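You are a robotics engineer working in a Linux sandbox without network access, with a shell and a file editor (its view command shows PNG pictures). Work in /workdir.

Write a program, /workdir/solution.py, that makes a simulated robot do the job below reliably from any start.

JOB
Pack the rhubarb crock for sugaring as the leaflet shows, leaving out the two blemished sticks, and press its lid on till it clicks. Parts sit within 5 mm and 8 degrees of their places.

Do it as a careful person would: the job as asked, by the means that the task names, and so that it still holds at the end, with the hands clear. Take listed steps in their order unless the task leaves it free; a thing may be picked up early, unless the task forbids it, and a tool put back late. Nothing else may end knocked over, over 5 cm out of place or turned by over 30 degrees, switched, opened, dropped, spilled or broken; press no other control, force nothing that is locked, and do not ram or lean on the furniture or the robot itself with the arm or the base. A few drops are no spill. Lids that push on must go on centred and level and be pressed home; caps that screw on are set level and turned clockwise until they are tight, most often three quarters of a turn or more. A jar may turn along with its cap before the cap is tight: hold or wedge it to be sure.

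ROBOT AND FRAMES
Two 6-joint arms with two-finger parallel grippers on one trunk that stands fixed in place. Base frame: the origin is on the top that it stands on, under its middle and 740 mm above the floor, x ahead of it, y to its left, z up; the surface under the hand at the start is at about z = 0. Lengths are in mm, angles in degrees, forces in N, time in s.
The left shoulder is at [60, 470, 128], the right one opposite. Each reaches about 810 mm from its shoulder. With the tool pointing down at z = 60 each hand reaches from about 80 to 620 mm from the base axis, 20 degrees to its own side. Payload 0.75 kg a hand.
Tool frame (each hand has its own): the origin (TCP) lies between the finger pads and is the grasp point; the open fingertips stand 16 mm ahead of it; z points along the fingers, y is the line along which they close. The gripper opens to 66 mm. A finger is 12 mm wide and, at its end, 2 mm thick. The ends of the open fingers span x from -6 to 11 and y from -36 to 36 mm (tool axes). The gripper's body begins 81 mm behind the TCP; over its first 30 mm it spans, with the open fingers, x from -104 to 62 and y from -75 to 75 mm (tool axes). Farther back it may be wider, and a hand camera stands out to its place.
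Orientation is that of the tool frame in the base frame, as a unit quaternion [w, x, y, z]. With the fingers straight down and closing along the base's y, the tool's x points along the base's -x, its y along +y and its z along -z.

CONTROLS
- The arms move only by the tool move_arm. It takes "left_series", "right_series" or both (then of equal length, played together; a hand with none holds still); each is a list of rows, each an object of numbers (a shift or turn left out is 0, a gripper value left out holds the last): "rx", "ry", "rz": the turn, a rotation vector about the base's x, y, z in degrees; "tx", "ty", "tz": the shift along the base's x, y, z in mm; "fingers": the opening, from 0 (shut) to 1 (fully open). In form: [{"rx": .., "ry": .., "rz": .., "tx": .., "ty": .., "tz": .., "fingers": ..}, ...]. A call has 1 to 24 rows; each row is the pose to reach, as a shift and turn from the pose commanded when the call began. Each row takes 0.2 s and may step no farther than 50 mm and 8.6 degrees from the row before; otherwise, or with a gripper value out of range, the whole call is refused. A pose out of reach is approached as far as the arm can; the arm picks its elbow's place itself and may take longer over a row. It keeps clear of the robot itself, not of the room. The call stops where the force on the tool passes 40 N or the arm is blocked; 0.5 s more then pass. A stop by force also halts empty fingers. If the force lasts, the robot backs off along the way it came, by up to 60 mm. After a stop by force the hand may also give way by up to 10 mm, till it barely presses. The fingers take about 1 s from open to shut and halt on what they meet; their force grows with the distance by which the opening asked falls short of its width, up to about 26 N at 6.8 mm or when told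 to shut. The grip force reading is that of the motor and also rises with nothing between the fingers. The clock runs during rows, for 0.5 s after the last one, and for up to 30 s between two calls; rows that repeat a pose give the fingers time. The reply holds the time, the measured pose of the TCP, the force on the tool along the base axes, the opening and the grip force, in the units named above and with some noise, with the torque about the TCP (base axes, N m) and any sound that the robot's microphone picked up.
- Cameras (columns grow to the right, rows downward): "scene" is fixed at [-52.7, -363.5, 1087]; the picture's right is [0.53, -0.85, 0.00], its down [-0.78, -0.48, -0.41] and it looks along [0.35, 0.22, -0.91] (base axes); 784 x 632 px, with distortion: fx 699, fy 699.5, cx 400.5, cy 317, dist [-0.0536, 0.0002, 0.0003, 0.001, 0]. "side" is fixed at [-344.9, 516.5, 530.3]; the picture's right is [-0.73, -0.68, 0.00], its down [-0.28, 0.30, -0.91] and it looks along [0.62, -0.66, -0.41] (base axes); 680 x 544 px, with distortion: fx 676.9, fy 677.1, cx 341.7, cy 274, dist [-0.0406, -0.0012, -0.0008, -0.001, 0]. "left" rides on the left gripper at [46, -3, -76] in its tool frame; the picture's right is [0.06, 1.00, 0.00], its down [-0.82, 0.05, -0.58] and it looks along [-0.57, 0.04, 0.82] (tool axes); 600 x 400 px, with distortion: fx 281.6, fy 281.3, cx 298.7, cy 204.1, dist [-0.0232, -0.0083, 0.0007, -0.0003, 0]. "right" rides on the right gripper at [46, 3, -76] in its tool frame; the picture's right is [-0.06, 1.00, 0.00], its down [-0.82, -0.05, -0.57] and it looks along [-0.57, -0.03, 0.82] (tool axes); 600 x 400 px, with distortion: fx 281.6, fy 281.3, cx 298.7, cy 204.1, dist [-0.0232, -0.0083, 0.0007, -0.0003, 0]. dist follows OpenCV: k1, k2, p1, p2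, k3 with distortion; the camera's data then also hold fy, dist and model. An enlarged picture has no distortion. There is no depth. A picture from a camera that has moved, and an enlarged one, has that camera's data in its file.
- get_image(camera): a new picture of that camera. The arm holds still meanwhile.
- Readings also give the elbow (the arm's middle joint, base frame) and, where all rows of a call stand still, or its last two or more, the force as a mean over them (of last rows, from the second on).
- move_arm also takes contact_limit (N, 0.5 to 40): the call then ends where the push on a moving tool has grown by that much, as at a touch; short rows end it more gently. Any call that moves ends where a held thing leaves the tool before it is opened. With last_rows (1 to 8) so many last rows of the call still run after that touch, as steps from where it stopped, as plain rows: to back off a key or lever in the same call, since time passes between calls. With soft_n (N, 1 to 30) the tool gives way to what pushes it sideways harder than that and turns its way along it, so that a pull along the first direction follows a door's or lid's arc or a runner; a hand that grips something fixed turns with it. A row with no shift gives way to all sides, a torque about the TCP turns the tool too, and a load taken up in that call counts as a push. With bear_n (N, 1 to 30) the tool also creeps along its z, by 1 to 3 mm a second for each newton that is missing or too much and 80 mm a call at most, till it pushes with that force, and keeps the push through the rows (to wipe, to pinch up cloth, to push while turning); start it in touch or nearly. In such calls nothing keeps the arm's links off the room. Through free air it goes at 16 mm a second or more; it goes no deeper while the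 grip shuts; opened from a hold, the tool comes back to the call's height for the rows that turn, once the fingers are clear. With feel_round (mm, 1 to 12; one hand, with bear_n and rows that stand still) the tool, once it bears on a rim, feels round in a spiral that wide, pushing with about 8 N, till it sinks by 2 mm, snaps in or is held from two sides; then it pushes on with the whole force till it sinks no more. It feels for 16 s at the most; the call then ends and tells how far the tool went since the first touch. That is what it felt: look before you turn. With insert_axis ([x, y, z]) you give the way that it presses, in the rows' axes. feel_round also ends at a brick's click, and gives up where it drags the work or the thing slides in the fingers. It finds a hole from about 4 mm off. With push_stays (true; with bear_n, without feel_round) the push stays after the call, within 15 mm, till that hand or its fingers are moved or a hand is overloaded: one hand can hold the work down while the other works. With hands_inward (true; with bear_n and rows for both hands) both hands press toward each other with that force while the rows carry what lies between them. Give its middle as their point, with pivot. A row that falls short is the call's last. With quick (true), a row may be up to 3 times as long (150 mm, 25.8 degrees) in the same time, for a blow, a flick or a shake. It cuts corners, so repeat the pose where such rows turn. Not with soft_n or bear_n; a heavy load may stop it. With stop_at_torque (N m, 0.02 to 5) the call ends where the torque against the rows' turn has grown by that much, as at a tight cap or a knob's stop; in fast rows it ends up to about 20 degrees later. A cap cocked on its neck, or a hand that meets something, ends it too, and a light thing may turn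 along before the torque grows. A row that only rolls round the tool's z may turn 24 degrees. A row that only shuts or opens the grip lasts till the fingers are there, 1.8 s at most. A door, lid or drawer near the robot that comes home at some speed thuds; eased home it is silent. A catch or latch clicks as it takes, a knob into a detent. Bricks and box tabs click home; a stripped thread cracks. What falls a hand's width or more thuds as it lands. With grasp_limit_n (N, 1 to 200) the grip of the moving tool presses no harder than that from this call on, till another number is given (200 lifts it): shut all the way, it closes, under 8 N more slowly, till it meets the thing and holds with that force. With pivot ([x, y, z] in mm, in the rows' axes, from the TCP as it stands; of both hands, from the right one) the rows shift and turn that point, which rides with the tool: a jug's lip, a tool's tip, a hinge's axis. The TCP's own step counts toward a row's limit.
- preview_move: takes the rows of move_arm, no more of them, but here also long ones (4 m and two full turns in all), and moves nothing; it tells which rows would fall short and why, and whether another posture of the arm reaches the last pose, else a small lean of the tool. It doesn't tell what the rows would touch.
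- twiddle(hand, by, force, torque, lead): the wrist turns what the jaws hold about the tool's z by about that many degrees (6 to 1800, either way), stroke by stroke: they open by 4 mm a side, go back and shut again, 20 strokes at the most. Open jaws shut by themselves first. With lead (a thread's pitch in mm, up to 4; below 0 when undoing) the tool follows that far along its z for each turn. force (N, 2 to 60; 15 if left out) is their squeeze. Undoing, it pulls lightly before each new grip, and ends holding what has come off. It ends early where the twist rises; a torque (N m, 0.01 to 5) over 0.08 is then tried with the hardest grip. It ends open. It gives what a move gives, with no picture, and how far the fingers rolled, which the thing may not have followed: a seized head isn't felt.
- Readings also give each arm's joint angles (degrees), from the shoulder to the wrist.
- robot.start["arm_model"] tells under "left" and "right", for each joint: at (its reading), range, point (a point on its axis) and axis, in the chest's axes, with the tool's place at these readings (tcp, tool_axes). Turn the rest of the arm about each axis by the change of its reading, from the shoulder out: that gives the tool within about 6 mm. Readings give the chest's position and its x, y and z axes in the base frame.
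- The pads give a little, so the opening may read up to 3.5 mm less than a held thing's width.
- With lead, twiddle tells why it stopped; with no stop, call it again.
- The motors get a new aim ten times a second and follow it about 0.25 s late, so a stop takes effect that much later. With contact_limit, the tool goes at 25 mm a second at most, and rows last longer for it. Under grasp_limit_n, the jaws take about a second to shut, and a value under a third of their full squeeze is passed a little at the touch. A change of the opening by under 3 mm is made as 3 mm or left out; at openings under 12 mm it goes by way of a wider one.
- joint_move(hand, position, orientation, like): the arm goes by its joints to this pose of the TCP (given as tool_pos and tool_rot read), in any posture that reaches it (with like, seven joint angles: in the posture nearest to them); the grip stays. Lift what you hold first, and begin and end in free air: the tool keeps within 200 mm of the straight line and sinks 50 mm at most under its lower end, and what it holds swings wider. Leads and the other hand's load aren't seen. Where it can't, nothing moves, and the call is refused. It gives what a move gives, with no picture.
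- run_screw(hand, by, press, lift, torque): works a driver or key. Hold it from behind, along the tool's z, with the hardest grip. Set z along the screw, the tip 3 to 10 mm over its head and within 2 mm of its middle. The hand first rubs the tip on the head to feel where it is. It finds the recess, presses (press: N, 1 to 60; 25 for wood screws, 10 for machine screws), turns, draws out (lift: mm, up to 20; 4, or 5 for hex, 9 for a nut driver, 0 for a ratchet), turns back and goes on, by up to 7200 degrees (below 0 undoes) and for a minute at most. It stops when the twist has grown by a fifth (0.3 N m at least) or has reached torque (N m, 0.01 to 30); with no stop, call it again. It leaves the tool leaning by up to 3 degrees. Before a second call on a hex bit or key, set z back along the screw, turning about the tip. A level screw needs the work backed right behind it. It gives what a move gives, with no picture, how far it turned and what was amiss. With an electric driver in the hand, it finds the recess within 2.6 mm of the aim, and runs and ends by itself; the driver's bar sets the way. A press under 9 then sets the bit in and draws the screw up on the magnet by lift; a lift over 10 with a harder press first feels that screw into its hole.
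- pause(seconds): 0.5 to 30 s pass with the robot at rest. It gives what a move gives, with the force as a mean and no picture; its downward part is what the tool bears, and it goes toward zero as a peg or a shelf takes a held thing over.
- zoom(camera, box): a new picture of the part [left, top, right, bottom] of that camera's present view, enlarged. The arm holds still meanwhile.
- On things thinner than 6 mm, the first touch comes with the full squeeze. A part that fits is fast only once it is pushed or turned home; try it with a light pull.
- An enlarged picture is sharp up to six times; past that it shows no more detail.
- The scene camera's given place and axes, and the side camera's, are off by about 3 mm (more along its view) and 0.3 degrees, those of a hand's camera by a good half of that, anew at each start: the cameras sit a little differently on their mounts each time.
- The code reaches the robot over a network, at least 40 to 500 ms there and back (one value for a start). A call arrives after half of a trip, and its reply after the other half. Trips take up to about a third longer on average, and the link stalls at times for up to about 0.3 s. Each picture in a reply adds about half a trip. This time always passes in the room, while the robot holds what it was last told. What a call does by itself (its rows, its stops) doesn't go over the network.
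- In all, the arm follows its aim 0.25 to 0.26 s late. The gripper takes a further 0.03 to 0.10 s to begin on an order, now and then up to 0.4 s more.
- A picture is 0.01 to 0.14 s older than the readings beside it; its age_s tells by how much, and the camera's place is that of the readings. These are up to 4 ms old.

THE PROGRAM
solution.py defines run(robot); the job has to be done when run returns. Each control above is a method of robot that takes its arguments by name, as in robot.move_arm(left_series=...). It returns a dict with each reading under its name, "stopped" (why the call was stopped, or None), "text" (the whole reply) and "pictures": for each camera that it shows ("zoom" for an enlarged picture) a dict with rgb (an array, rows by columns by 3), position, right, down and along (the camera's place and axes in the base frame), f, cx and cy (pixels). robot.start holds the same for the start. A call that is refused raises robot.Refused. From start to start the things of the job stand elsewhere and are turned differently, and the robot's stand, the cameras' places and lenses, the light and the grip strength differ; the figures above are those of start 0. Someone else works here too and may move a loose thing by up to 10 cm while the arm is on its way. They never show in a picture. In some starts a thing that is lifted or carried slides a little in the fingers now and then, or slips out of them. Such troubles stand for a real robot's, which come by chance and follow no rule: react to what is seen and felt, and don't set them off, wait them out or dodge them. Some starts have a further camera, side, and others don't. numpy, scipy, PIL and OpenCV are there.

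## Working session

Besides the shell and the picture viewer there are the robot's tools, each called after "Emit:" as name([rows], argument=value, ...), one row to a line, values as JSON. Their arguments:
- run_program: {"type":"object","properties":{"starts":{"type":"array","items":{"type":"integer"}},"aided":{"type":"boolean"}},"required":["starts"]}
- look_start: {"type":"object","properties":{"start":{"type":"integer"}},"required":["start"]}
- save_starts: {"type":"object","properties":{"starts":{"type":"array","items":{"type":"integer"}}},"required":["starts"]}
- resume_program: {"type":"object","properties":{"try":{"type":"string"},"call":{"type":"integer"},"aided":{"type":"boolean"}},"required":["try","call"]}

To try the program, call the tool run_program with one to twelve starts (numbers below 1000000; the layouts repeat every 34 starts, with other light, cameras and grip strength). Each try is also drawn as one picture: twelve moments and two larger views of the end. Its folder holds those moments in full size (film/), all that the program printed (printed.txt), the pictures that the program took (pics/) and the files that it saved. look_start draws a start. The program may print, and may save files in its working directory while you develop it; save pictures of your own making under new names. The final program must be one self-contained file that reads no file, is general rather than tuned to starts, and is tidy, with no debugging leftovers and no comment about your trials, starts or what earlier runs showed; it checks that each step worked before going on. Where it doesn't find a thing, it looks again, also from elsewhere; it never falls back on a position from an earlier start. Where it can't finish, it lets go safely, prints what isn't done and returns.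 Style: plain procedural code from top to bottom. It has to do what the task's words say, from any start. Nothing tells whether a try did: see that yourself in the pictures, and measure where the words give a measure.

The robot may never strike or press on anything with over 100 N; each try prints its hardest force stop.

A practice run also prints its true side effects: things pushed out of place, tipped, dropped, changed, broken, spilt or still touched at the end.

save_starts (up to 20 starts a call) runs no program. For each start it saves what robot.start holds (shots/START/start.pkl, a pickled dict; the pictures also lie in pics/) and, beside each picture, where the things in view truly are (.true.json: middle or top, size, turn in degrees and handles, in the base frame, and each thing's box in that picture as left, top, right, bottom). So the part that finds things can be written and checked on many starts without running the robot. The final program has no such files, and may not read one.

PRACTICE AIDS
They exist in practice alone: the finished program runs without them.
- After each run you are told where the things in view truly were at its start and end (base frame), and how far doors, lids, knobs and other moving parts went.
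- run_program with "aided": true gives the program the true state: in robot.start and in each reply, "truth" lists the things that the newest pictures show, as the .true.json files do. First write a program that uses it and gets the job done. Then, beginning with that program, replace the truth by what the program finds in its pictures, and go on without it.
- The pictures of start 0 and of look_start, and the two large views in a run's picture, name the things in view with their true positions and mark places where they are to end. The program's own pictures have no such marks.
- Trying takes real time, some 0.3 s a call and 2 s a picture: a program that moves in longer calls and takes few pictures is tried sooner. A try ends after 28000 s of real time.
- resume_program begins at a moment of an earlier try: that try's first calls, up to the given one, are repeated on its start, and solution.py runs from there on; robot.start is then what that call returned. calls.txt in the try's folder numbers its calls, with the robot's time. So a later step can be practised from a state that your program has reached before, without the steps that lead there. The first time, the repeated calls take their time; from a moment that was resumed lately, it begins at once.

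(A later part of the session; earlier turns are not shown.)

```bash
cd /workdir && cat src/40_motion.py src/50_pics.py
```

```text
# ---------------------------------------------------------------- motion

# Each joint lags its aim by this many degrees for friction; three also sag under it, in degrees per N m.
JOINT_PLAY = np.array([0.17, 0.74, 0.42, 0.1, 0.19, 0.12])
JOINT_SAG = np.array([0.16, 0.15, 0.3])
ROW_KEYS = ('tx', 'ty', 'tz', 'rx', 'ry', 'rz')


def lean_of(pose):
    """The level rotation vector that takes a tool pointing down to the pose's direction."""
    axis = np.cross([0, 0, -1], pose[:3, 2])
    size = np.linalg.norm(axis)
    return axis * np.degrees(np.arctan2(size, -pose[2, 2])) / max(size, 1e-9)


def polar(arm, pose):
    """Bearing, radius and height round the shoulder, the lean, and the roll from the bearing."""
    x, y = pose[:2, 3] - arm.shoulder[:2]
    bearing, lean = np.degrees(np.arctan2(y, x)), lean_of(pose)
    roll = wrap(yaw_of(turn(*-lean) @ pose @ DOWN) - bearing)
    return np.r_[bearing, np.hypot(x, y), pose[2, 3], lean[:2], roll]


def from_polar(arm, p):
    place = arm.shoulder[:2] + p[1] * np.array([np.cos(np.radians(p[0])), np.sin(np.radians(p[0]))])
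    return shift(*place, p[2]) @ turn(p[3], p[4]) @ turn(z=p[0] + p[5]) @ DOWN


def line(start, end, stride=20.0):
    """Poses along a straight line."""
    step = gap(start, end)
    count = int(max(1, np.ceil(np.linalg.norm(step[:3]) / stride), np.ceil(np.linalg.norm(step[3:]) / 5)))
    return [nudged(start, step * (k + 1) / count) for k in range(count)]


def arc(arm, start, end):
    """Poses round the shoulder, easing in and out; the wrist never rolls through its stop."""
    a, b = polar(arm, start), polar(arm, end)
    shift_mm = np.linalg.norm([np.radians(b[0] - a[0]) * max(a[1], b[1]), b[1] - a[1], b[2] - a[2]])
    turn_deg = np.linalg.norm([b[3] - a[3], b[4] - a[4], b[0] + b[5] - a[0] - a[5]])
    count = int(max(2, np.ceil(shift_mm / 34) + 2, np.ceil(turn_deg / 6.5) + 2))
    speed = np.minimum(np.minimum(np.arange(count), np.arange(count)[::-1]) + 1, 3)
    return [from_polar(arm, a + (b - a) * s) for s in np.cumsum(speed) / speed.sum()]


def aim_for(arm, joints):
    """The pose to command for the joints to be drawn to these angles."""
    return tool_at(arm, sagged(arm, joints, -JOINT_SAG))


def send(arm, steps, opening=None, **options):
    fingers = {} if opening is None else {'fingers': min(opening / FULL_OPENING, 1.0)}
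    rows = [dict(zip(ROW_KEYS, map(float, step)), **fingers) for step in steps]
    W.reply = W.robot.move_arm(**{arm.name + '_series': rows}, **options)
    return W.reply['stopped']


def follow(arm, poses, opening=None, **options):
    """Moves the tool through true poses, taking up the joints' play. Returns why it stopped."""
    for first in range(0, len(poses), 24):
        start = before = joints_for(arm, read_pose(arm))
        aim, lag, steps = aim_for(arm, start + arm.lag), arm.lag, []
        for pose in poses[first:first + 24]:
            joints = joints_for(arm, reading_for(arm, pose))
            moves = np.abs(joints - before) > 0.04
            lag, before = np.where(moves, np.sign(joints - before) * JOINT_PLAY, lag), np.where(moves, joints, before)
            steps.append(gap(aim, aim_for(arm, joints + lag)))
        stopped = send(arm, steps, opening, **options)
        missed = joints - joints_for(arm, read_pose(arm))
        arm.lag = np.zeros(6) if stopped else np.clip(lag + missed * np.where(before == start, 1, 0.5), -2, 2)
        if stopped:
            return stopped
    return None


def presses(arm):
    """Whether the hand bears down on something, by more than the joints' friction can feign."""
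    return W.reply[arm.name + '_force'][2] > 11


def settle(arm, goal, within, tries=8):
    """Corrects the tool's pose until it is at the goal, each time with as few joints as will do."""
    weights = 1 / (within * np.array([1, 1, 2, 1.2, 1.2, 1.8]))
    for attempt in range(tries + 1):
        joints, here = joints_for(arm, read_pose(arm)), tool_pose(arm)
        miss = gap(here, goal) * weights
        if np.linalg.norm(miss) < 1 + 0.06 * attempt:
            return True
        slopes = np.array([gap(here, tool_at(arm, joints + step, arm.error)) * weights for step in np.eye(6)]).T
        steps = [np.linalg.lstsq(slopes * used, miss, rcond=1e-3)[0] for used in product((0, 1), repeat=6)]
        step = min(steps, key=lambda step: ((slopes @ step - miss) ** 2).sum() + JOINT_PLAY @ (np.abs(step) > 1e-6))
        if attempt == tries or follow(arm, line(here, tool_at(arm, joints + step, arm.error))) or presses(arm):
            return False


def slide(arm, goal, stride=20.0, opening=None, **options):
    return follow(arm, line(tool_pose(arm), goal, stride), opening, **options)


def descend(arm, goal):
    """Goes down to the goal step by step, unless something holds the hand up. Returns the height that is left."""
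    for pose in line(tool_pose(arm), goal, 5):
        if slide(arm, pose) or presses(arm):
            break
    note('descend', gap(tool_pose(arm), goal), W.reply[arm.name + '_force'], width(arm))
    return gap(goal, tool_pose(arm))[2]


def width(arm):
    return W.reply[arm.name + '_width']


def set_fingers(arm, opening, **options):
    """Works the fingers, with the joints' aim taken back so that the arm does not creep."""
    joints = joints_for(arm, read_pose(arm))
    send(arm, [gap(aim_for(arm, joints + arm.lag), aim_for(arm, joints))], opening, **options)
    arm.lag = joints - joints_for(arm, read_pose(arm))


# ---------------------------------------------------------------- pictures

def camera_pose(picture):
    axes = np.c_[picture['right'], picture['down'], picture['along']]
    return frame(Rotation.from_matrix(axes).as_matrix(), picture['position'])


def cast_of(picture):
    """A camera's colour cast, judged by the bench top: the bluest thing that it sees."""
    logs = np.log(cv2.blur(np.ascontiguousarray(picture['rgb']), (7, 7)).reshape(-1, 3) + 5.0)
    logs = logs[logs[:, 1] > 4.3]
    top = logs[logs[:, 2] - logs[:, 0] > np.percentile(logs[:, 2] - logs[:, 0], 85)]
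    return np.median(top - top[:, 1:2], 0) - (-0.12, 0, 0.08)


def view_of(picture, name, arm=None):
    """An undistorted picture with its camera's true pose and its colour measures."""
    lens = np.array([[picture['f'], 0, picture['cx']],
                     [0, picture.get('fy', picture['f']), picture['cy']], [0, 0, 1]])
    rgb = np.ascontiguousarray(picture['rgb'])
    if picture.get('dist') is not None:
        rgb = cv2.undistort(rgb, lens, np.array(picture['dist'], float))
    view = SimpleNamespace(rgb=rgb.astype(np.float32), lens=lens, pose=camera_pose(picture), arm=arm,
                           clear=np.ones(rgb.shape[:2], np.uint8))
    soft = np.log(cv2.GaussianBlur(view.rgb, (0, 0), 0.8) + 5) - W.casts[name].astype(np.float32)
    view.red, view.blue, view.light = soft[..., 0] - soft[..., 1], soft[..., 2] - soft[..., 1], soft[..., 1]
    if not arm:
        view.pose = W.scene_error @ view.pose
    else:
        view.joints = joints_for(arm, view.pose @ inverse(arm.mount))
        place_camera(view)
        for side in (-1, 1):
            hide(view, carry(view.tool, finger_corners(side, width(arm) - 2)))
    return view


def place_camera(view):
    view.tool = tool_at(view.arm, view.joints, view.arm.error)
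    view.pose = view.tool @ camera_mount(view.arm, view.arm.error)


def project(view, points, camera=None):
    seen = carry(inverse(view.pose if camera is None else camera), points) @ view.lens.T
    return seen[..., :2] / np.maximum(seen[..., 2:], 1.0)


def hide(view, points):
    """Marks the part of the picture that a convex thing covers."""
    cv2.fillConvexPoly(view.clear, cv2.convexHull(np.clip(project(view, points), -2e4, 2e4).astype(np.int32)), 0)


def look(arm=None, points=None):
    """A picture from an arm's camera, enlarged on the points if they are given, or of the scene."""
    name = arm.name if arm else 'scene'
    if points is None:
        return view_of(W.robot.get_image(camera=name)['pictures'][name], name, arm)
    first = W.robot.start['pictures'][name]
    seen = carry(inverse(tool_pose(arm) @ camera_mount(arm, arm.error)), points)
    pixels = seen[:, :2] / np.maximum(seen[:, 2:], 1.0) * first['f'] + (first['cx'], first['cy'])
    size = np.array(first['rgb'].shape[1::-1])
    low, high = np.clip(pixels.min(0), 0, size), np.clip(pixels.max(0), 0, size)
    span = size * np.clip(((high - low) / size).max(), 1 / 6, 0.98)
    corner = np.clip((low + high - span) / 2, 0, size - span)
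    box = [int(v) for v in np.r_[corner, corner + span]]
    return view_of(W.robot.zoom(camera=name, box=box)['pictures']['zoom'], name, arm)


def sample(image, pixels):
    pixels = np.asarray(pixels, np.float32)
    return cv2.remap(image, pixels[..., 0], pixels[..., 1], cv2.INTER_LINEAR)


def greyish(view):
    """The pixels that may show the bench top, bare or through glass."""
    return ((np.abs(view.red + 0.1) < 0.14) & (np.abs(view.blue - 0.05) < 0.16) & (view.red - view.blue < 0.05)
            & (view.light > 3.8) & (view.rgb.min(2) < 215)).astype(np.uint8)


def colour(view, kind):
    """The pixels that have the colour of a kind of part."""
    red, blue = view.red, view.blue
    if kind == 'stick':
        mask = red > 0.1 if view.arm else red - 0.25 * blue > 0.42
    elif kind == 'cut':
        mask = red > 0.7
    elif kind == 'band':
        mask = (blue < -0.2) & (red > -0.05) & (red < 0.33)
    elif kind == 'weight':
        mask = (red - blue > 0.25) & (red > 0.0) & (red < 0.45)
    elif kind in ('grid', 'stem'):
        mask = (red - blue > -0.02) & (red < 0.3) & (blue > -0.35) & (view.light > 4.3) | (view.rgb.min(2) > 215)
    elif kind == 'crock':
        size = 2 * int(25 * view.lens[0, 0] / view.pose[2, 3]) + 1
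        grey = cv2.erode(greyish(view), np.ones((5, 5), np.uint8)) > 0
        bench = cv2.dilate(np.where(grey, cv2.blur(blue, (5, 5)), -1), np.ones((size, size), np.uint8))
        mask = grey & (bench - blue > 0.045)
    else:
        mask = (blue < -0.35) & (red < -0.08)
    return cv2.GaussianBlur(mask.astype(np.float32), (0, 0), 0.7)


# ---------------------------------------------------------------- fitting shapes to pictures

HALF_SECTION = np.array([(9.3, -9), (10, -3), (10, 0.6), (8, 3.3), (7.8, 6.1), (6.7, 7), (5, 6.7), (2.7, 8.1)])
STICK_SECTION = np.vstack([HALF_SECTION, (0, 9), HALF_SECTION[::-1] * (-1, 1), (-5, -9), (0, -8.3), (5, -9)])
HOLES = np.array([(i * GRID_PITCH, j * GRID_PITCH, GRID_THICK)
                  for i in range(-3, 4) for j in range(-3, 4) if i or j])
LEVEL = np.array([50.0, 50.0, 0, 0, 0, 30.0])


def plate_edges(kind, eye):
    """Points on a plate's silhouette as seen from the eye, and the edges' directions there.
    Of the crock these are its rim; of the lid the sides that its dome does not hide, and its knob."""
    length, breadth, radius, height = PRISMS[kind][0]
    if kind == 'band':
        return round_edges(radius, 0, height - 2, eye)
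    edges = [round_edges(KNOB_RADIUS, KNOB_FOOT, KNOB_TOP - 0.5, eye)] if kind == 'lid' else []
    for k in range(4):
        side = turn(z=90 * k)
        out, half = ((length, breadth) if k % 2 == 0 else (breadth, length))
        z = 0.0 if eye @ side[:3, 0] > out / 2 and kind != 'crock' else height
        along = np.linspace(-1, 1, 24) * (half / 2 - radius - 3)
        if kind != 'lid' or eye @ side[:3, 0] > 0:
            edges.append((carry(side, np.c_[np.full(24, out / 2), along, np.full(24, z)]), np.tile(side[:3, 1], (24, 1))))
    return map(np.vstack, zip(*edges))


def round_edges(radius, low, high, eye):
    """The same for an upright cylinder."""
    angles = np.radians(np.arange(0, 360, 10))
    out = np.c_[np.cos(angles), np.sin(angles)]
    return np.c_[radius * out, np.where(out @ eye[:2] > radius, low, high)], np.c_[-out[:, 1], out[:, 0], 0 * angles]


def stem_edges(eye):
    """The same for the tip of the grid's stem."""
    points, ways = round_edges(STEM_RADIUS, 0, STEM_SHOULDER, eye)
    back = eye[:2] / np.linalg.norm(eye[:2])
    flanks = [(-side * STEM_RADIUS * back[1], side * STEM_RADIUS * back[0], STEM_SHOULDER - down)
              for side in (1, -1) for down in range(1, 9)]
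    far = points[:, 2] > 0
    return np.vstack([points[far], flanks]), np.vstack([ways[far], np.repeat([(0, 0, 1), (0, 0, -1)], 8, 0)])


def stick_edges(eye, cut):
    """The same for a stick, which lies along its x axis, or for the border of its skin at a cut face in view."""
    sight = STICK_SECTION - eye[1:]
    bearing = np.arctan2(sight @ (eye[2], -eye[1]), sight @ -eye[1:])
    first, last, count = bearing.argmin(), bearing.argmax(), len(STICK_SECTION)
    along = np.linspace(-1, 1, 0 if cut else 20) * (STICK_LENGTH / 2 - 3)
    points = [(x, *STICK_SECTION[k]) for k in (first, last) for x in along]
    ways = [(way, 0, 0) for way in (1, -1) for _ in along]
    for end in (np.sign(eye[0]),) if cut else (-1, 1):
        near = cut or eye[0] * end < STICK_LENGTH / 2
        start, stop = (last, first) if near else (first, last)
        for k in range(start, start + (stop - start) % count):
            a, b = STICK_SECTION[k % count], STICK_SECTION[(k + 1) % count]
            if abs(bearing[k % count] - bearing[(k + 1) % count]) * np.linalg.norm(eye[1:]) > 0.7:
                points += [(end * STICK_LENGTH / 2, *(a + s * (b - a))) for s in (0.3, 0.7)]
                ways += [(0, *((a - b) / np.linalg.norm(a - b) * end * (1 if near else -1)))] * 2
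    return np.array(points), np.array(ways)


def edge_normals(view, pose, points, ways):
    """The points' pixels, the outward normals there, and the pixels to a millimetre."""
    world = carry(pose, points)
    pixels = project(view, world)
    along = project(view, carry(pose, points + ways)) - pixels
    along /= np.linalg.norm(along, axis=1, keepdims=True) + 1e-9
    depth = (world - view.pose[:3, 3]) @ view.pose[:3, 2]
    return pixels, np.c_[-along[:, 1], along[:, 0]], view.lens[0, 0] / np.maximum(depth, 1.0)


def mask_border(mask, rays):
    """On each ray, the step out of the mask that is nearest to the ray's middle."""
    inside = sample(mask, rays)
    leaves = (inside[:, :-1] >= 0.5) & (inside[:, 1:] < 0.5)
    return np.where(leaves, np.abs(np.arange(60) - 29.5), np.inf).argmin(1) + 0.5, leaves.any(1)


def colour_border(view, rays):
    """On each ray, the place where the colour is halfway between those of its ends."""
    colours = sample(view.rgb, rays)
    outer = colours[:, -10:].mean(1, keepdims=True)
    step = colours[:, :10].mean(1, keepdims=True) - outer
    size = (step ** 2).sum(2)
    return np.clip(((colours - outer) * step).sum(2) / (size + 1e-6), 0, 1).sum(1) - 0.5, size[:, 0] > 12 ** 2


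def glass_border(view, rays, reach):
    """On each ray, the steepest step from greenish glass out to the bluer bench top."""
    way = (rays[:, -1:] - rays[:, :1]) / (2 * reach)
    bench, rise = np.where(greyish(view), view.blue, -1), 0
    for aside in (-1.5, -0.5, 0.5, 1.5):
        deep, inner, outer = (rays + out * way + aside * way[..., ::-1] * (1, -1) for out in (-2.8, -1.0, 1.0))
        beyond = sample(bench, outer)
        step = beyond - (sample(view.blue, deep) + sample(view.blue, inner)) / 2
        rise += step * ((beyond > beyond.max(1, keepdims=True) - 0.05) & (step < 0.3)) / 4
    rise *= np.abs(np.arange(61) - rise.argmax(1)[:, None]) < 45 / reach
    crest = np.maximum(rise - 0.6 * rise.max(1, keepdims=True), 0) + 1e-9
    return crest @ np.arange(61) / crest.sum(1), rise.max(1) > 0.035


def trace_edges(view, kind, pose, reach, mask=None):
    """Finds a part's border within reach mm of its expected silhouette, by its mask if one is given."""
    eye = carry(inverse(pose), view.pose[:3, 3])
    points, ways = (stick_edges(eye, kind == 'cut') if kind in ('stick', 'cut') else
                    stem_edges(eye) if kind == 'stem' else plate_edges(kind, eye))
    pixels, normals, scale = edge_normals(view, pose, points, ways)
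    span = np.maximum(reach * scale, 3)
    rays = pixels[:, None] + (np.linspace(-1, 1, 61) * span[:, None])[..., None] * normals[:, None]
    at, found = (glass_border(view, rays, reach) if kind == 'crock' else
                 colour_border(view, rays) if mask is None else mask_border(mask, rays))
    met = pixels + ((at / 30 - 1) * span)[:, None] * normals
    clear = view.clear.astype(np.float32)
    found &= (sample(clear, met[:, None] + np.outer(scale, (-1.3, 1.3))[..., None] * normals[:, None]) > 0.99).all(1)
    return SimpleNamespace(view=view, points=points[found], pixels=met[found], normals=normals[found], scale=scale[found],
                           expected=max(sample(clear, pixels[None]).sum(), 0.4 * len(points)))


def find_holes(view, pose):
    """Matches the grid's holes to the dark dots in the picture."""
    pixels, _, scale = edge_normals(view, pose, HOLES, np.tile([1.0, 0, 0], (len(HOLES), 1)))
    size = 2 * int(3.5 * scale.max()) + 3
    around = cv2.morphologyEx(view.light, cv2.MORPH_CLOSE, np.ones((size, size), np.uint8))
    _, _, boxes, middles = cv2.connectedComponentsWithStats((around - view.light > 0.3).astype(np.uint8))
    area = boxes[:, 4] / np.median(scale) ** 2
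    middles = middles[(area > 3) & (area < 22) & (boxes[:, 4] > 0.55 * boxes[:, 2] * boxes[:, 3])]
    middles = np.vstack([middles, [-1e3, -1e3]])
    distance = np.linalg.norm(pixels[:, None] - middles, axis=2)
    found = (distance.min(1) < 4 * scale) & (sample(view.clear, pixels[None])[0] > 0)
    return SimpleNamespace(view=view, points=np.repeat(HOLES[found], 2, 0),
                           pixels=np.repeat(middles[distance.argmin(1)][found], 2, 0),
                           normals=np.tile(np.eye(2), (found.sum(), 1)),
                           scale=np.repeat(scale[found], 2), expected=2 * len(HOLES))


def misfit(sighting, pose, camera=None):
    """How far, in mm, each matched point lies from where the pose puts it."""
    pixels = project(sighting.view, carry(pose, sighting.points), camera)
    return ((pixels - sighting.pixels) * sighting.normals).sum(1) / sighting.scale


def solve_pose(sightings, guess, freedom, noise, swell=0.0):
    """The best pose near the guess. Freedom is the spread of its six shifts and turns, swell that of its width."""
    def moved(x):
        return guess @ nudged(np.eye(4), x[:6] * freedom)

    def residuals(x):
        return np.concatenate([misfit(s, moved(x) * (1, 1 + x[6] * swell, 1, 1)) / noise for s in sightings] + [x])

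    return moved(least_squares(residuals, np.zeros(7), loss='soft_l1', max_nfev=30).x)


def agreement(sightings, pose, tolerance):
    """The share of the expected outline that is seen where the pose puts it."""
    return (sum((1 / (1 + (misfit(s, pose) / np.maximum(tolerance, 1 / s.scale)) ** 2)).sum() for s in sightings)
            / sum(s.expected for s in sightings))


def fit_part(views, kind, guess, freedom=LEVEL, reach=8.0):
    """Refines a part's pose from its outline. The answer holds the pose, the share of the
    outline that agrees with it, and the matched points."""
    masks = [colour(view, kind) for view in views]
    fit, swell = SimpleNamespace(pose=guess, share=0.0, sightings=[]), 0.05 * (kind == 'stick')
    for gate in (reach, *np.geomspace(reach, 2.5, 3 if reach < 25 else 5)):
        fit.sightings = [trace_edges(view, kind, fit.pose, gate, mask) for view, mask in zip(views, masks)]
        if min(len(s.points) for s in fit.sightings) < (6 if kind == 'cut' else 12):
            return fit
        fit.pose = solve_pose(fit.sightings, guess, freedom, max(gate / 8, 0.4), swell)
    fit.share = agreement(fit.sightings, fit.pose, 0.3 if kind == 'cut' else 1.0)
    for _ in range(0 if kind in ('crock', 'cut') else 2):
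        fine = [find_holes(view, fit.pose) if kind == 'grid' else trace_edges(view, kind, fit.pose, 1.3) for view in views]
        if min(len(s.points) for s in fine) >= 24:
            fit.sightings, fit.pose = fine, solve_pose(fine, guess, freedom, 0.25, swell)
    return fit


def fit_stick(views, guess, rolls, freedom, reach):
    """The same for a stick that lies rolled by about one of these angles. The pose leaves out the roll."""
    fit = max((fit_part(views, 'stick', guess @ turn(x=roll), freedom, reach) for roll in rolls), key=lambda fit: fit.share)
    up = fit.pose[:3, :3].T @ guess[:3, 2]
    fit.pose = fit.pose @ turn(x=-np.degrees(np.arctan2(up[1], up[2])))
    return fit


def bulge_of(view, pose):
    """How much a stick's top bulges, by the outline of its far end; not a number if that is hidden."""
    eye = carry(inverse(pose), view.pose[:3, 3]) - (0, 0, 7)
    along = -np.sign(eye[0]) * (STICK_LENGTH / 2 + np.linspace(-15, 15, 61))
    lanes = [[(x, y, 7) for x in along] for y in (-1, 0, 1, -7.5, -6.5, -5.5, 5.5, 6.5, 7.5)]
    at, found = mask_border(colour(view, 'stick'), project(view, carry(pose, lanes)))
    heights = np.where(found, at / 2, np.nan) * eye[2] / abs(along[30] - eye[0])
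    return heights[:3].mean() - heights[3:].mean()


def calibrate(arm):
    """Fits the arm's errors, and the places of the parts that it saw, to all its sightings."""
    marks = list({id(s.mark): s.mark for s in arm.sightings}.values())
    count = len(ERROR_SPREAD)
    spread = np.concatenate([ERROR_SPREAD] + [mark.freedom for mark in marks])

    def poses(x):
        steps = (x * spread)[count:].reshape(-1, 6)
        return {id(mark): nudged(mark.guess, step) for mark, step in zip(marks, steps)}

    def residuals(x):
        error, placed, out = x[:count] * ERROR_SPREAD, poses(x), [x]
        mount = camera_mount(arm, error)
        for s in arm.sightings:
            miss = misfit(s, placed[id(s.mark)], tool_at(arm, s.view.joints, error) @ mount)
            out.append(miss / np.sqrt(1 + np.abs(miss) / s.noise) / s.noise * np.sqrt(12 / len(miss)))
        return np.concatenate(out)

    start = np.r_[arm.error / ERROR_SPREAD, np.zeros(6 * len(marks))]
    x = least_squares(residuals, start, method='lm', max_nfev=12 * len(start)).x
    arm.error = x[:count] * ERROR_SPREAD
    for mark in marks:
        mark.pose = poses(x)[id(mark)]
    for s in arm.sightings:
        place_camera(s.view)
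```

```bash
cd /workdir && cat src/55_body.py src/60_plan.py
```

```text
# ---------------------------------------------------------------- room for the hand

FINGER_X = 2.3
# Up a finger from its tip: height, half width, and the inner and outer face's setback.
FINGER_PROFILE = np.array([(0, 6, 0, 2), (30, 18, 2, 15), (45, 24, 3.5, 21), (60, 31, 4.5, 25), (76, 34, 5, 27)])
# The rail, its bracket, the camera and the wrist as boxes in tool axes.
HAND_BOXES = [((-45, -78, -120), (45, 78, -80)), ((-110, -25, -140), (-40, 25, -80)),
              ((35, -15, -95), (64, 15, -65)), ((-45, -40, -230), (45, 40, -120))]
# The tool in a grip's frame, which lies between the fingertips with z up and the camera behind.
HAND = shift(FINGER_X, 0, TIP) @ DOWN


def finger_corners(side, opening):
    return np.array([(FINGER_X + end * half, side * (opening / 2 + back), TIP - height)
                     for height, half, *backs in FINGER_PROFILE for back in backs for end in (-1, 1)])


def box_points(low, high, spacing):
    axes = [np.linspace(a, b, int((b - a) / spacing) + 2) for a, b in zip(low, high)]
    points = np.stack(np.meshgrid(*axes), -1).reshape(-1, 3)
    return points[((points == low) | (points == high)).any(1)]


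@lru_cache
def hand_points(opening):
    """Points all over the hand, in tool axes."""
    points = [box_points(low, high, 22) for low, high in HAND_BOXES]
    for height in np.r_[0:20:4, 20:77:8]:
        half, *backs = (np.interp(height, FINGER_PROFILE[:, 0], FINGER_PROFILE[:, k]) for k in (1, 2, 3))
        points += [[(FINGER_X + across * half, side * (opening / 2 + back), TIP - height)]
                   for across in (-1, -0.5, 0, 0.5, 1) for back in backs for side in (-1, 1)]
    return np.vstack(points)


def part_points(kind):
    """Points all over a part's main body, in its own frame."""
    length, breadth, _, height = PRISMS[kind][0]
    return box_points((-length / 2, -breadth / 2, -height * (kind == 'stick')), (length / 2, breadth / 2, height), 12)


def outside(excess):
    """The distance from a box, from the amounts by which a point exceeds it along each axis."""
    return np.linalg.norm(np.maximum(excess, 0), axis=-1) + np.minimum(excess.max(-1), 0)


def beyond(prism, places):
    """How far, in plan, each place lies outside a prism's outline."""
    length, breadth, radius, _ = prism
    return outside(np.abs(places) - (length / 2 - radius, breadth / 2 - radius)) - radius


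def distance_to(part, points):
    """Each point's distance from the part; below zero inside it."""
    local = carry(inverse(part.pose), points)
    return np.min([outside(np.c_[beyond(prism, local[:, :2]), local[:, 2] - prism[3]]) for prism in PRISMS[part.kind]], 0)


def clearance(points, *ignored):
    """The least distance from the points to the known things, up to 60 mm."""
    least = 60.0
    for part in W.parts:
        reach = max(np.hypot(*prism[:2]) / 2 + prism[3] for prism in PRISMS[part.kind]) + 60
        near = points[np.linalg.norm(points - part.pose[:3, 3], axis=1) < reach]
        if len(near) and not any(part is other for other in ignored):
            least = min(least, distance_to(part, near).min())
    return least


def room_at(arm, pose, opening=FULL_OPENING):
    """The clearance of the hand and its load; far below zero where the arm cannot get there."""
    if joint_room(arm, pose) < 0:
        return -100.0
    points = hand_points(round(opening))
    if arm.load:
        points = np.vstack([points, carry(arm.load.held, part_points(arm.load.kind))])
    points = carry(pose, points)
    return min(clearance(points, arm.load), points[:, 2].min())


def new_part(kind, pose):
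    part = SimpleNamespace(kind=kind, pose=pose, held=None, homes=[], roll=0, failed=[])
    W.parts.append(part)
    return part


def parts_of(kind):
    return [part for part in W.parts if part.kind == kind]


def the(kind):
    return parts_of(kind)[0]


def forget(part):
    W.parts = [other for other in W.parts if other is not part]


def resting(kind, pose):
    """The pose in which a part comes to lie below the given one. A stick may lie on the board or its edge."""
    flat = upright(*pose[:2, 3], 0, yaw_of(pose))
    if kind != 'stick':
        return flat
    along = np.linspace(-0.5, 0.5, 49) * STICK_LENGTH
    floor = BOARD_THICK * (distance_to(the('board'), carry(flat, np.outer(along, (1, 0, 0)))) < 0)
    slopes = np.linspace(-0.16, 0.16, 65)
    heights = (floor - slopes[:, None] * along).max(1)
    best = (heights + 0.1 * np.abs(slopes)).argmin()
    return shift(z=heights[best] + STICK_HEIGHT / 2) @ flat @ turn(y=-np.degrees(slopes[best]))


# ---------------------------------------------------------------- planning

TRAVEL_HEIGHT = 175.0
# A stick for the crock is held this far from its middle, where the hand fits between
# the stem and the wall, with the fingertips this far below its axis.
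END_GRIP, GRIP_DEPTH = 31.7, 5.5
# To turn a stick over, the hand leans by this much as it takes it and as it lays it down.
TURN_PITCH = 30.0
# For each kind of part: the height of the fingertips on it, the width that they close on,
# and how far behind and above the grip the hand looks at it.
GRIPS = {'stick': (-GRIP_DEPTH, STICK_WIDTH, END_GRIP, 70), 'grid': (45, 2 * STEM_RADIUS, 35, 65),
         'weight': (7, 2 * HUB_RADIUS, 35, 85), 'lid': (46, 2 * KNOB_RADIUS, 50, 75)}


def drawn_in(arm, pose, radius=1e3):
    """The pose at travel height, as near to the shoulder as that needs."""
    p = polar(arm, pose)
    p[1:3] = min(p[1], radius), max(p[2], TRAVEL_HEIGHT)
    while p[1] > 300 and joint_room(arm, from_polar(arm, p)) < 8:
        p[1] -= 10
    return from_polar(arm, p)


def travel(arm, goal, opening=None):
    """Goes through free air to the goal by the shortest of a few routes that is clear."""
    start, span = tool_pose(arm), max(width(arm), opening or 0)
    wanted = min(30, room_at(arm, start, span), room_at(arm, goal, span)) - 3
    raised, inner = ([drawn_in(arm, pose, radius) for pose in (start, goal)] for radius in (1e3, 300))
    best = None
    for stops in ([], raised[:1], raised[1:], raised, [raised[0], inner[0], raised[1]],
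                  [raised[0], inner[1], raised[1]], [raised[0], *inner, raised[1]]):
        route = [pose for a, b in zip([start] + stops, stops + [goal]) for pose in arc(arm, a, b)]
        room = min(room_at(arm, pose, span) for pose in route)
        if best is None or room > best[0]:
            best = room, route
        if room >= wanted:
            break
    stopped = follow(arm, best[1], opening)
    if stopped or apart(tool_pose(arm), goal) > 15:
        raise Trouble(f'the {arm.name} arm was stopped on its way ({stopped})')


def park(arm, bearing=20.0):
    """Swings the arm outward, clear of the work."""
    goal = from_polar(arm, [bearing * np.sign(arm.shoulder[1]), 260, 300, 0, 0, 0])
    if apart(tool_pose(arm), goal) > 20:
        travel(arm, goal, FULL_OPENING)


def make_way(arm):
    """Parks the other arm, unless it stands well aside."""
    other = W.left if arm is W.right else W.right
    if abs(tool_pose(other)[1, 3]) < 530:
        park(other)


def viewpoint(arm, target, heading, height):
    """A pose that shows the target from that far above, leaning as reach demands; or None."""
    outward = polar(arm, shift(*target) @ DOWN)[0]
    for lean in (0, 8, -8, 16, -16, 24, 32, 40):
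        pose = (upright(*target, outward) @ turn(y=-lean) @ turn(z=heading - outward)
                @ shift(46 - 0.33 * height, 0, height - 76) @ DOWN)
        if joint_room(arm, pose) > 6 and room_at(arm, pose) > 20:
            return pose
    return None


def look_pose(part, grip):
    """Where the hand looks at a part before it goes down to the grip."""
    behind, above = GRIPS[part.kind][2:]
    return part.pose @ grip @ shift(-behind - grip[0, 3] * np.sign(grip[0, 0]), 0, above) @ HAND


def purpose_of(stick):
    """What the right hand takes a stick for: the crock, or to turn it flat side down."""
    return 'turn' if stick.roll else 'crock'


def grip_choices(kind, purpose):
    """Grips in the part's frame with their openings, each with a price, the cheapest first."""
    height, size = GRIPS[kind][:2]
    if kind != 'stick':
        choices = [(abs(wrap(yaw - 45, 90)) / 10 + abs(pitch) / 2, yaw, 0, pitch, 0, size + 20)
                   for yaw in range(0, 360, 15) for pitch in (0, -8, 8, -16, 16)]
    elif purpose:
        choices = [((38 - opening) / 4, yaw, -END_GRIP, 0 if purpose == 'crock' else -TURN_PITCH, 0, opening)
                   for yaw in (0, 180) for opening in (38, 31)]
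    else:
        choices = [(abs(along + 12) / 20 + abs(pitch) / 10 + abs(roll) / 4 + (38 - opening) / 4, yaw, along, pitch, roll, opening)
                   for yaw in (0, 180) for along in range(-42, 43, 7) for opening in (38, 31, 27)
                   for pitch in (-32, -24, -16, -8, 0, 8, 16, 24, 32) for roll in (-21, -14, -7, 0, 7, 14, 21)]
    return [(price, turn(z=yaw) @ shift(along, 0, height + (abs(pitch) + abs(roll)) / 12 * (kind == 'stick'))
             @ turn(x=roll) @ turn(y=pitch), opening)
            for price, yaw, along, pitch, roll, opening in sorted(choices)]


def rate_grip(arm, part, grip, opening):
    """The room round a grip, and a price for want of room and reach."""
    pose, above = part.pose @ grip @ HAND, look_pose(part, grip)
    reach = min(joint_room(arm, pose), joint_room(arm, above))
    if reach < 3:
        return -100.0, np.inf
    points = carry(pose, hand_points(opening))
    room = min(clearance(points, part, the('board')), distance_to(the('board'), points).min() + 2.5,
               points[:, 2].min() + 3, room_at(arm, above) - 8)
    body = min(distance_to(other, points).min() for other in W.parts if other.kind in FIXTURES)
    failures = sum(arm is other.arm and np.abs(gap(grip, other.pose)).max() < 10 for other in part.failed)
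    return room, (1.5 * max(0, 6 - room) + max(0, 14 - body) + 0.15 * max(0, 20 - reach)
                  + abs(polar(arm, pose)[5]) / 200 + 6 * failures)


def best_grip(arm, part, purpose=None):
    """The grip with the best balance of room, reach and uprightness, or None."""
    best = None
    for price, grip, opening in grip_choices(part.kind, purpose):
        if best and price >= best.price:
            break
        room, extra = rate_grip(arm, part, grip, opening)
        if room > (3 if purpose == 'crock' else -2) and (not best or price + extra < best.price):
            best = SimpleNamespace(arm=arm, pose=grip, opening=opening, price=price + extra, room=room, purpose=purpose)
    return best


def on_level(points):
    """Whether the points lie all over the board or all beside it."""
    edge = distance_to(the('board'), points * (1, 1, 0) - (0, 0, 20))
    return (edge < -3).all() or (edge > 6).all()


def spots(arm, stride):
    """Poses on the bench in the right arm's reach, the handiest first."""
    poses = [upright(x, y, 0, yaw) for x, y, yaw in product(range(110, 460, stride), range(-420, 130, stride), range(0, 360, 30))]
    return sorted(poses, key=lambda pose: apart(pose, shift(250, -20)) + abs(polar(arm, pose @ DOWN)[5]) / 3)


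def free_spot(arm, stick):
    """A new, level place where the arm can lay its stick and the right hand can take it on; else its old place."""
    others = [stick, the('board')]
    for margin, flat in product((16, 8, 4), spots(arm, 15)):
        points = carry(flat, part_points('stick'))
        if not on_level(points) or clearance(points, *others) < margin or any(apart(flat, home) < 30 for home in stick.homes):
            continue
        spot = SimpleNamespace(kind='stick', pose=resting('stick', flat), failed=[])
        tool = spot.pose @ inverse(stick.held)
        if min(joint_room(arm, tool), joint_room(arm, shift(z=60) @ tool)) < 8:
            continue
        if clearance(carry(tool, hand_points(38)), *others) < margin / 2:
            continue
        grip = best_grip(W.right, spot, purpose_of(stick))
        if grip and grip.price < 48 / margin:
            return spot.pose
    note('NO FREE SPOT')
    return stick.homes[-1]


def plan_turn(arm, stick):
    """A free place to stand the held stick on its far end, and the hand's path over its top to
    a grip from the stick's round side. Returns the path and the stick's pose."""
    height = -GRIP_DEPTH + TURN_PITCH / 12
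    grips = [shift(-END_GRIP, 0, height) @ turn(y=-TURN_PITCH) @ turn(z=yaw) for yaw in (180, 0)]
    for flat, grip in product(spots(arm, 30), grips):
        foot = carry(flat, outline(40, 40, 10, 0))
        if not on_level(foot) or clearance(foot, stick, the('board')) < 15:
            continue
        floor = BOARD_THICK * (distance_to(the('board'), foot)[0] < 0)
        standing = shift(z=floor + STICK_LENGTH / 2) @ flat @ turn(y=90)
        turned = standing @ turn(x=stick.roll)
        first, last = standing @ inverse(stick.held), turned @ grip @ HAND
        overs = [shift(*carry(standing, (-END_GRIP, 0, 0))) @ turn(z=yaw_of(tool @ turn(z=90)) - 90) @ HAND for tool in (first, last)]
        if min(joint_room(arm, shift(z=z) @ pose) for pose in [first, last] + overs for z in (0, 60)) < 10:
            continue
        path = [first] + line(first, overs[0]) + line(*overs) + line(overs[1], last)
        points = np.vstack([carry(pose, hand_points(50)) for pose in path])
        if min(joint_room(arm, pose) for pose in path) > 10 and min(clearance(points, stick), points[:, 2].min()) > 12:
            return path, turned
    raise Trouble('there is no free place to turn a stick over')
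```

```bash
cd /workdir && cat src/70_find.py
```

```text
# ---------------------------------------------------------------- finding things

# The bench in plan, as a picture whose columns run along x and whose rows run along y.
PLAN_STEP, PLAN_SIZE = 2.0, (360, 720)
PLAN = shift(-40, -740) @ np.diag([PLAN_STEP, PLAN_STEP, 1, 1])
# For each kind of part: the height at which its outline is sought, how wide a border inside the
# outline has its colour, how far outside that colour has ended, and the least match that counts.
SOUGHT = {'board': (8, 10, 1, 0.5), 'weight': (3, 8, 1, 0.65), 'grid': (5, 8, 1, 0.65), 'lid': (8, 5, 1, 0.5),
          'crock': (45, 7, 8, 0.42), 'stick': (12, 11, 1, 0.55), 'band': (14, 8, 2, 0.5)}


def plan_of(view, mask, z):
    """A mask as seen from straight above, for things at the level z; one half where nothing is seen."""
    warp = view.lens @ (inverse(view.pose) @ shift(z=z) @ PLAN)[:3, [0, 1, 3]]
    columns, rows = np.meshgrid(*map(np.arange, PLAN_SIZE))
    ahead = warp[2, 0] * columns + warp[2, 1] * rows + warp[2, 2] > 1
    plan = cv2.warpPerspective((mask - 0.5) * view.clear, warp, PLAN_SIZE, flags=cv2.INTER_LINEAR | cv2.WARP_INVERSE_MAP)
    return (plan * ahead + 0.5).astype(np.float32)


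def period_of(kind):
    """The least turn that leaves a part's outline as it was."""
    length, breadth, radius, _ = PRISMS[kind][0]
    return 180 if length > breadth else 90 if length > 2 * radius else 1


def search(view, kind):
    """The places, the likeliest first, where a part's outline matches a patch of its colour."""
    (length, breadth), (z, border, fringe, least) = PRISMS[kind][0][:2], SOUGHT[kind]
    plan = plan_of(view, colour(view, kind), z)
    half = int((np.hypot(length, breadth) / 2 + 10) / PLAN_STEP)
    cells = np.dstack(np.meshgrid(*[np.arange(-half, half + 1) * PLAN_STEP] * 2))
    yaws, scores = np.arange(0, period_of(kind), 3), []
    for yaw in yaws:
        out = beyond(PRISMS[kind][0], cells @ turn(z=yaw)[:2, :2])
        inner, outer = (out < 0) & (out > -border), (out > fringe) & (out < fringe + 6)
        scores.append(cv2.filter2D(plan, -1, inner / inner.sum() - outer / outer.sum()))
    score, best, places = np.max(scores, 0), np.argmax(scores, 0), []
    while score.max() > least:
        row, column = np.unravel_index(score.argmax(), score.shape)
        pose = upright(*carry(PLAN, (column, row, 0)), yaws[best[row, column]])
        red, blue = shade_of(view, shift(z=z) @ pose)
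        places.append(SimpleNamespace(kind=kind, pose=pose, view=view, match=score.max(), red=red, blue=blue))
        taken = carry(np.linalg.inv(PLAN) @ pose, outline(1.5 * length, 1.5 * breadth, 1, 0))
        cv2.fillConvexPoly(score, taken[:, :2].round().astype(np.int32), 0)
    return places


def shade_of(view, pose):
    """The median colour measures along a part's middle line."""
    pixels = project(view, carry(pose, box_points((-40, -4, 2), (40, 4, 3), 3)))[None]
    return np.median(sample(view.red, pixels)), np.median(sample(view.blue, pixels))


def is_sound(red, blue):
    """Sound sticks are crimson, blemished ones brown."""
    return red > 0.4 and blue > -0.22 * red


def find_leaflets(view):
    """The poses of the leaflets, which lean back from a foot that faces the robot."""
    paper = (plan_of(view, colour(view, 'grid'), 0) > 0.75).astype(np.uint8)
    _, labels, boxes, _ = cv2.connectedComponentsWithStats(cv2.morphologyEx(paper, cv2.MORPH_OPEN, np.ones((2, 2), np.uint8)))
    for label in np.flatnonzero((boxes[:, 0] * PLAN_STEP > 380) & (boxes[:, 3] * PLAN_STEP > 150)):
        rows = np.flatnonzero((labels == label).any(1))
        x, y, _ = carry(PLAN, np.c_[(labels[rows] == label).argmax(1), rows, 0 * rows]).T
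        slope, offset = siegelslopes(x, y)
        foot = y[np.abs(x - offset - slope * y) < 5]
        if abs(slope) < 0.5 and np.ptp(foot) > 100:
            half = PRISMS['leaflet'][0][1] / 2 - 5
            middle = max(foot.min() + half, foot.max() - half, key=abs)
            yield upright(offset + slope * middle, middle, 0, -np.degrees(np.arctan(slope))) @ turn(y=30) @ shift(10)


def overviews():
    """Pictures of the bench: with both arms swung aside, and then from other stands."""
    for arm in (W.left, W.right):
        park(arm, 75)
    yield look()
    for arm, bearing in ((W.right, -25), (W.left, -25), (W.right, -70), (W.left, -70), (W.right, 15)):
        park(arm, bearing)
        yield look()
        yield look(arm)
        park(arm, 75)


def adopt(kind, places):
    """Makes the known parts of a kind agree with the places where such parts were seen."""
    known, period = parts_of(kind), period_of(kind)
    for place in places:
        pose = resting(place.kind, place.pose)
        fit = fit_part([place.view], place.kind, pose, LEVEL, 8)
        pose = fit.pose if fit.share > 0.45 else pose
        same = [part for part in known
                if apart(part.pose, pose) < 9 and abs(wrap(yaw_of(part.pose) - yaw_of(pose), period)) < 8]
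        if same:
            known = [part for part in known if part is not same[0]]
        else:
            new_part(kind, aligned(pose, known[0].pose) if kind == 'crock' and known else pose)
    for part in known:
        forget(part)


def sort_out(places):
    """Tells which of the places are the parts that lie on the bench. Returns the kinds that lack one."""
    def among(kind, *others):
        return [place for place in places if place.kind == kind
                and all(distance_to(part, place.pose[None, :3, 3]) > 0 for other in others for part in parts_of(other))]

    for kind, others in (('board', ()), ('crock', ('board',)), ('weight', ('crock',)),
                         ('grid', ('crock', 'weight')), ('lid', ('crock', 'board'))):
        seen = among(kind, *others)
        if kind == 'crock':
            seen = [place for place in seen if all(apart(place.pose, known.pose) < 150 for known in parts_of(kind))]
        if W.wanted[kind] and (seen or kind != 'crock'):
            adopt(kind, sorted(seen, key=lambda place: place.red - place.blue if kind == 'weight' else place.match)[-1:])
        if not parts_of('board'):
            return ['board']
    adopt('band', among('band', 'board', 'crock', 'weight', 'grid', 'lid'))
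    sticks = among('stick', 'crock', 'weight')
    adopt('stick', [place for place in sticks if is_sound(place.red, place.blue)])
    adopt('blemished', [place for place in sticks if not is_sound(place.red, place.blue)])
    return [kind for kind, count in W.wanted.items() if len(parts_of(kind)) < count]


def survey():
    """Finds the things on the bench, and looks on from elsewhere while any is missing."""
    places = []
    for view in overviews():
        if not parts_of('leaflet') and not view.arm:
            for pose in find_leaflets(view):
                new_part('leaflet', pose)
        for leaflet in parts_of('leaflet'):
            hide(view, carry(leaflet.pose, part_points('leaflet')))
        places += [place for kind in SOUGHT for place in search(view, kind)
                   if not any(other.kind == kind and apart(other.pose, place.pose) < (35 if view.arm else 12)
                              for other in places)]
        missing = sort_out(places)
        note('survey', missing)
        if not missing:
            return
    raise Trouble('not found on the bench: ' + ', '.join(missing))


def look_at(arm, part, margin=14):
    """An enlarged picture of a part."""
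    corners = part_points(part.kind)
    pose = tool_pose(arm) @ part.held if part is arm.load else part.pose
    return look(arm, carry(pose, corners + margin * np.sign(corners) * (1, 1, 0.3)))


def locate(view, kind, pose, freedom):
    """Fits a part that may lie some way from where it is thought to be."""
    fit = fit_part([view], kind, pose, freedom, 10)
    if fit.share > 0.8:
        return fit
    near = [place for place in search(view, kind) if apart(place.pose, pose) < 130]
    guesses = [(shift(z=pose[2, 3]) @ aligned(place.pose, pose, period_of(kind)), 14) for place in near[:1]]
    guesses += [(pose, 25), (pose, 45)] * (kind == 'board')
    return max([fit] + [fit_part([view], kind, guess, freedom, reach) for guess, reach in guesses], key=lambda fit: fit.share)


def sight(arm, part, stands, slack):
    """Fits the arm's errors to views of a part from several sides and heights. The part's known
    place may be off by the slack. False if the views do not agree."""
    mark = SimpleNamespace(guess=part.pose, pose=part.pose, freedom=np.array([slack, slack, 0, 0, 0, 0.5 + slack / 20]))
    before, sightings = (arm.error, arm.sightings), []
    for heading, height in stands:
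        pose = viewpoint(arm, part.pose[:3, 3], heading, height)
        if pose is None:
            continue
        travel(arm, pose, FULL_OPENING)
        fit = locate(look_at(arm, part, 25 if arm.sightings else 45), part.kind, mark.pose, np.array([50, 50, 10, 4, 4, 30]))
        note('sight', arm.name, part.kind, fit.share, gap(mark.pose, fit.pose))
        if fit.share > 0.45:
            sightings += fit.sightings
            sightings[-1].mark, sightings[-1].noise = mark, 0.15 if part.kind == 'grid' else 0.5
            arm.sightings = before[1] + sightings
            calibrate(arm)
            part.pose = mark.pose
    worst = max([np.median(np.abs(misfit(s, mark.pose))) for s in sightings] + [0])
    note('sighted', len(sightings), worst, gap(mark.guess, mark.pose), arm.error)
    if len(sightings) < len(stands) / 2 or worst > 1.0:
        arm.error, arm.sightings = before
        return False
    return True


def tune(arm):
    """Calibrates an arm. The right one's frame is the standard: the scene camera is set by it,
    and the left arm by the scene camera."""
    kind, slack, stands = (('grid', 12.0, ((0, 245), (110, 225), (-110, 265), (-50, 205), (55, 180))) if arm is W.right else
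                           ('board', 2.5, ((0, 335), (70, 315), (-70, 355), (20, 255))))
    for _ in range(3):
        part, before = the(kind), the(kind).pose
        bearing = polar(arm, before @ DOWN)[0]
        make_way(arm)
        if sight(arm, part, [(bearing + roll, height) for roll, height in stands], slack):
            break
        survey()
    else:
        raise Trouble(f'the {arm.name} arm could not be calibrated')
    if arm is W.right:
        W.scene_error = shift(*gap(before, part.pose)[:2])
        for other in W.parts:
            if other is not part and other.kind not in FIXTURES:
                other.pose = W.scene_error @ other.pose
```

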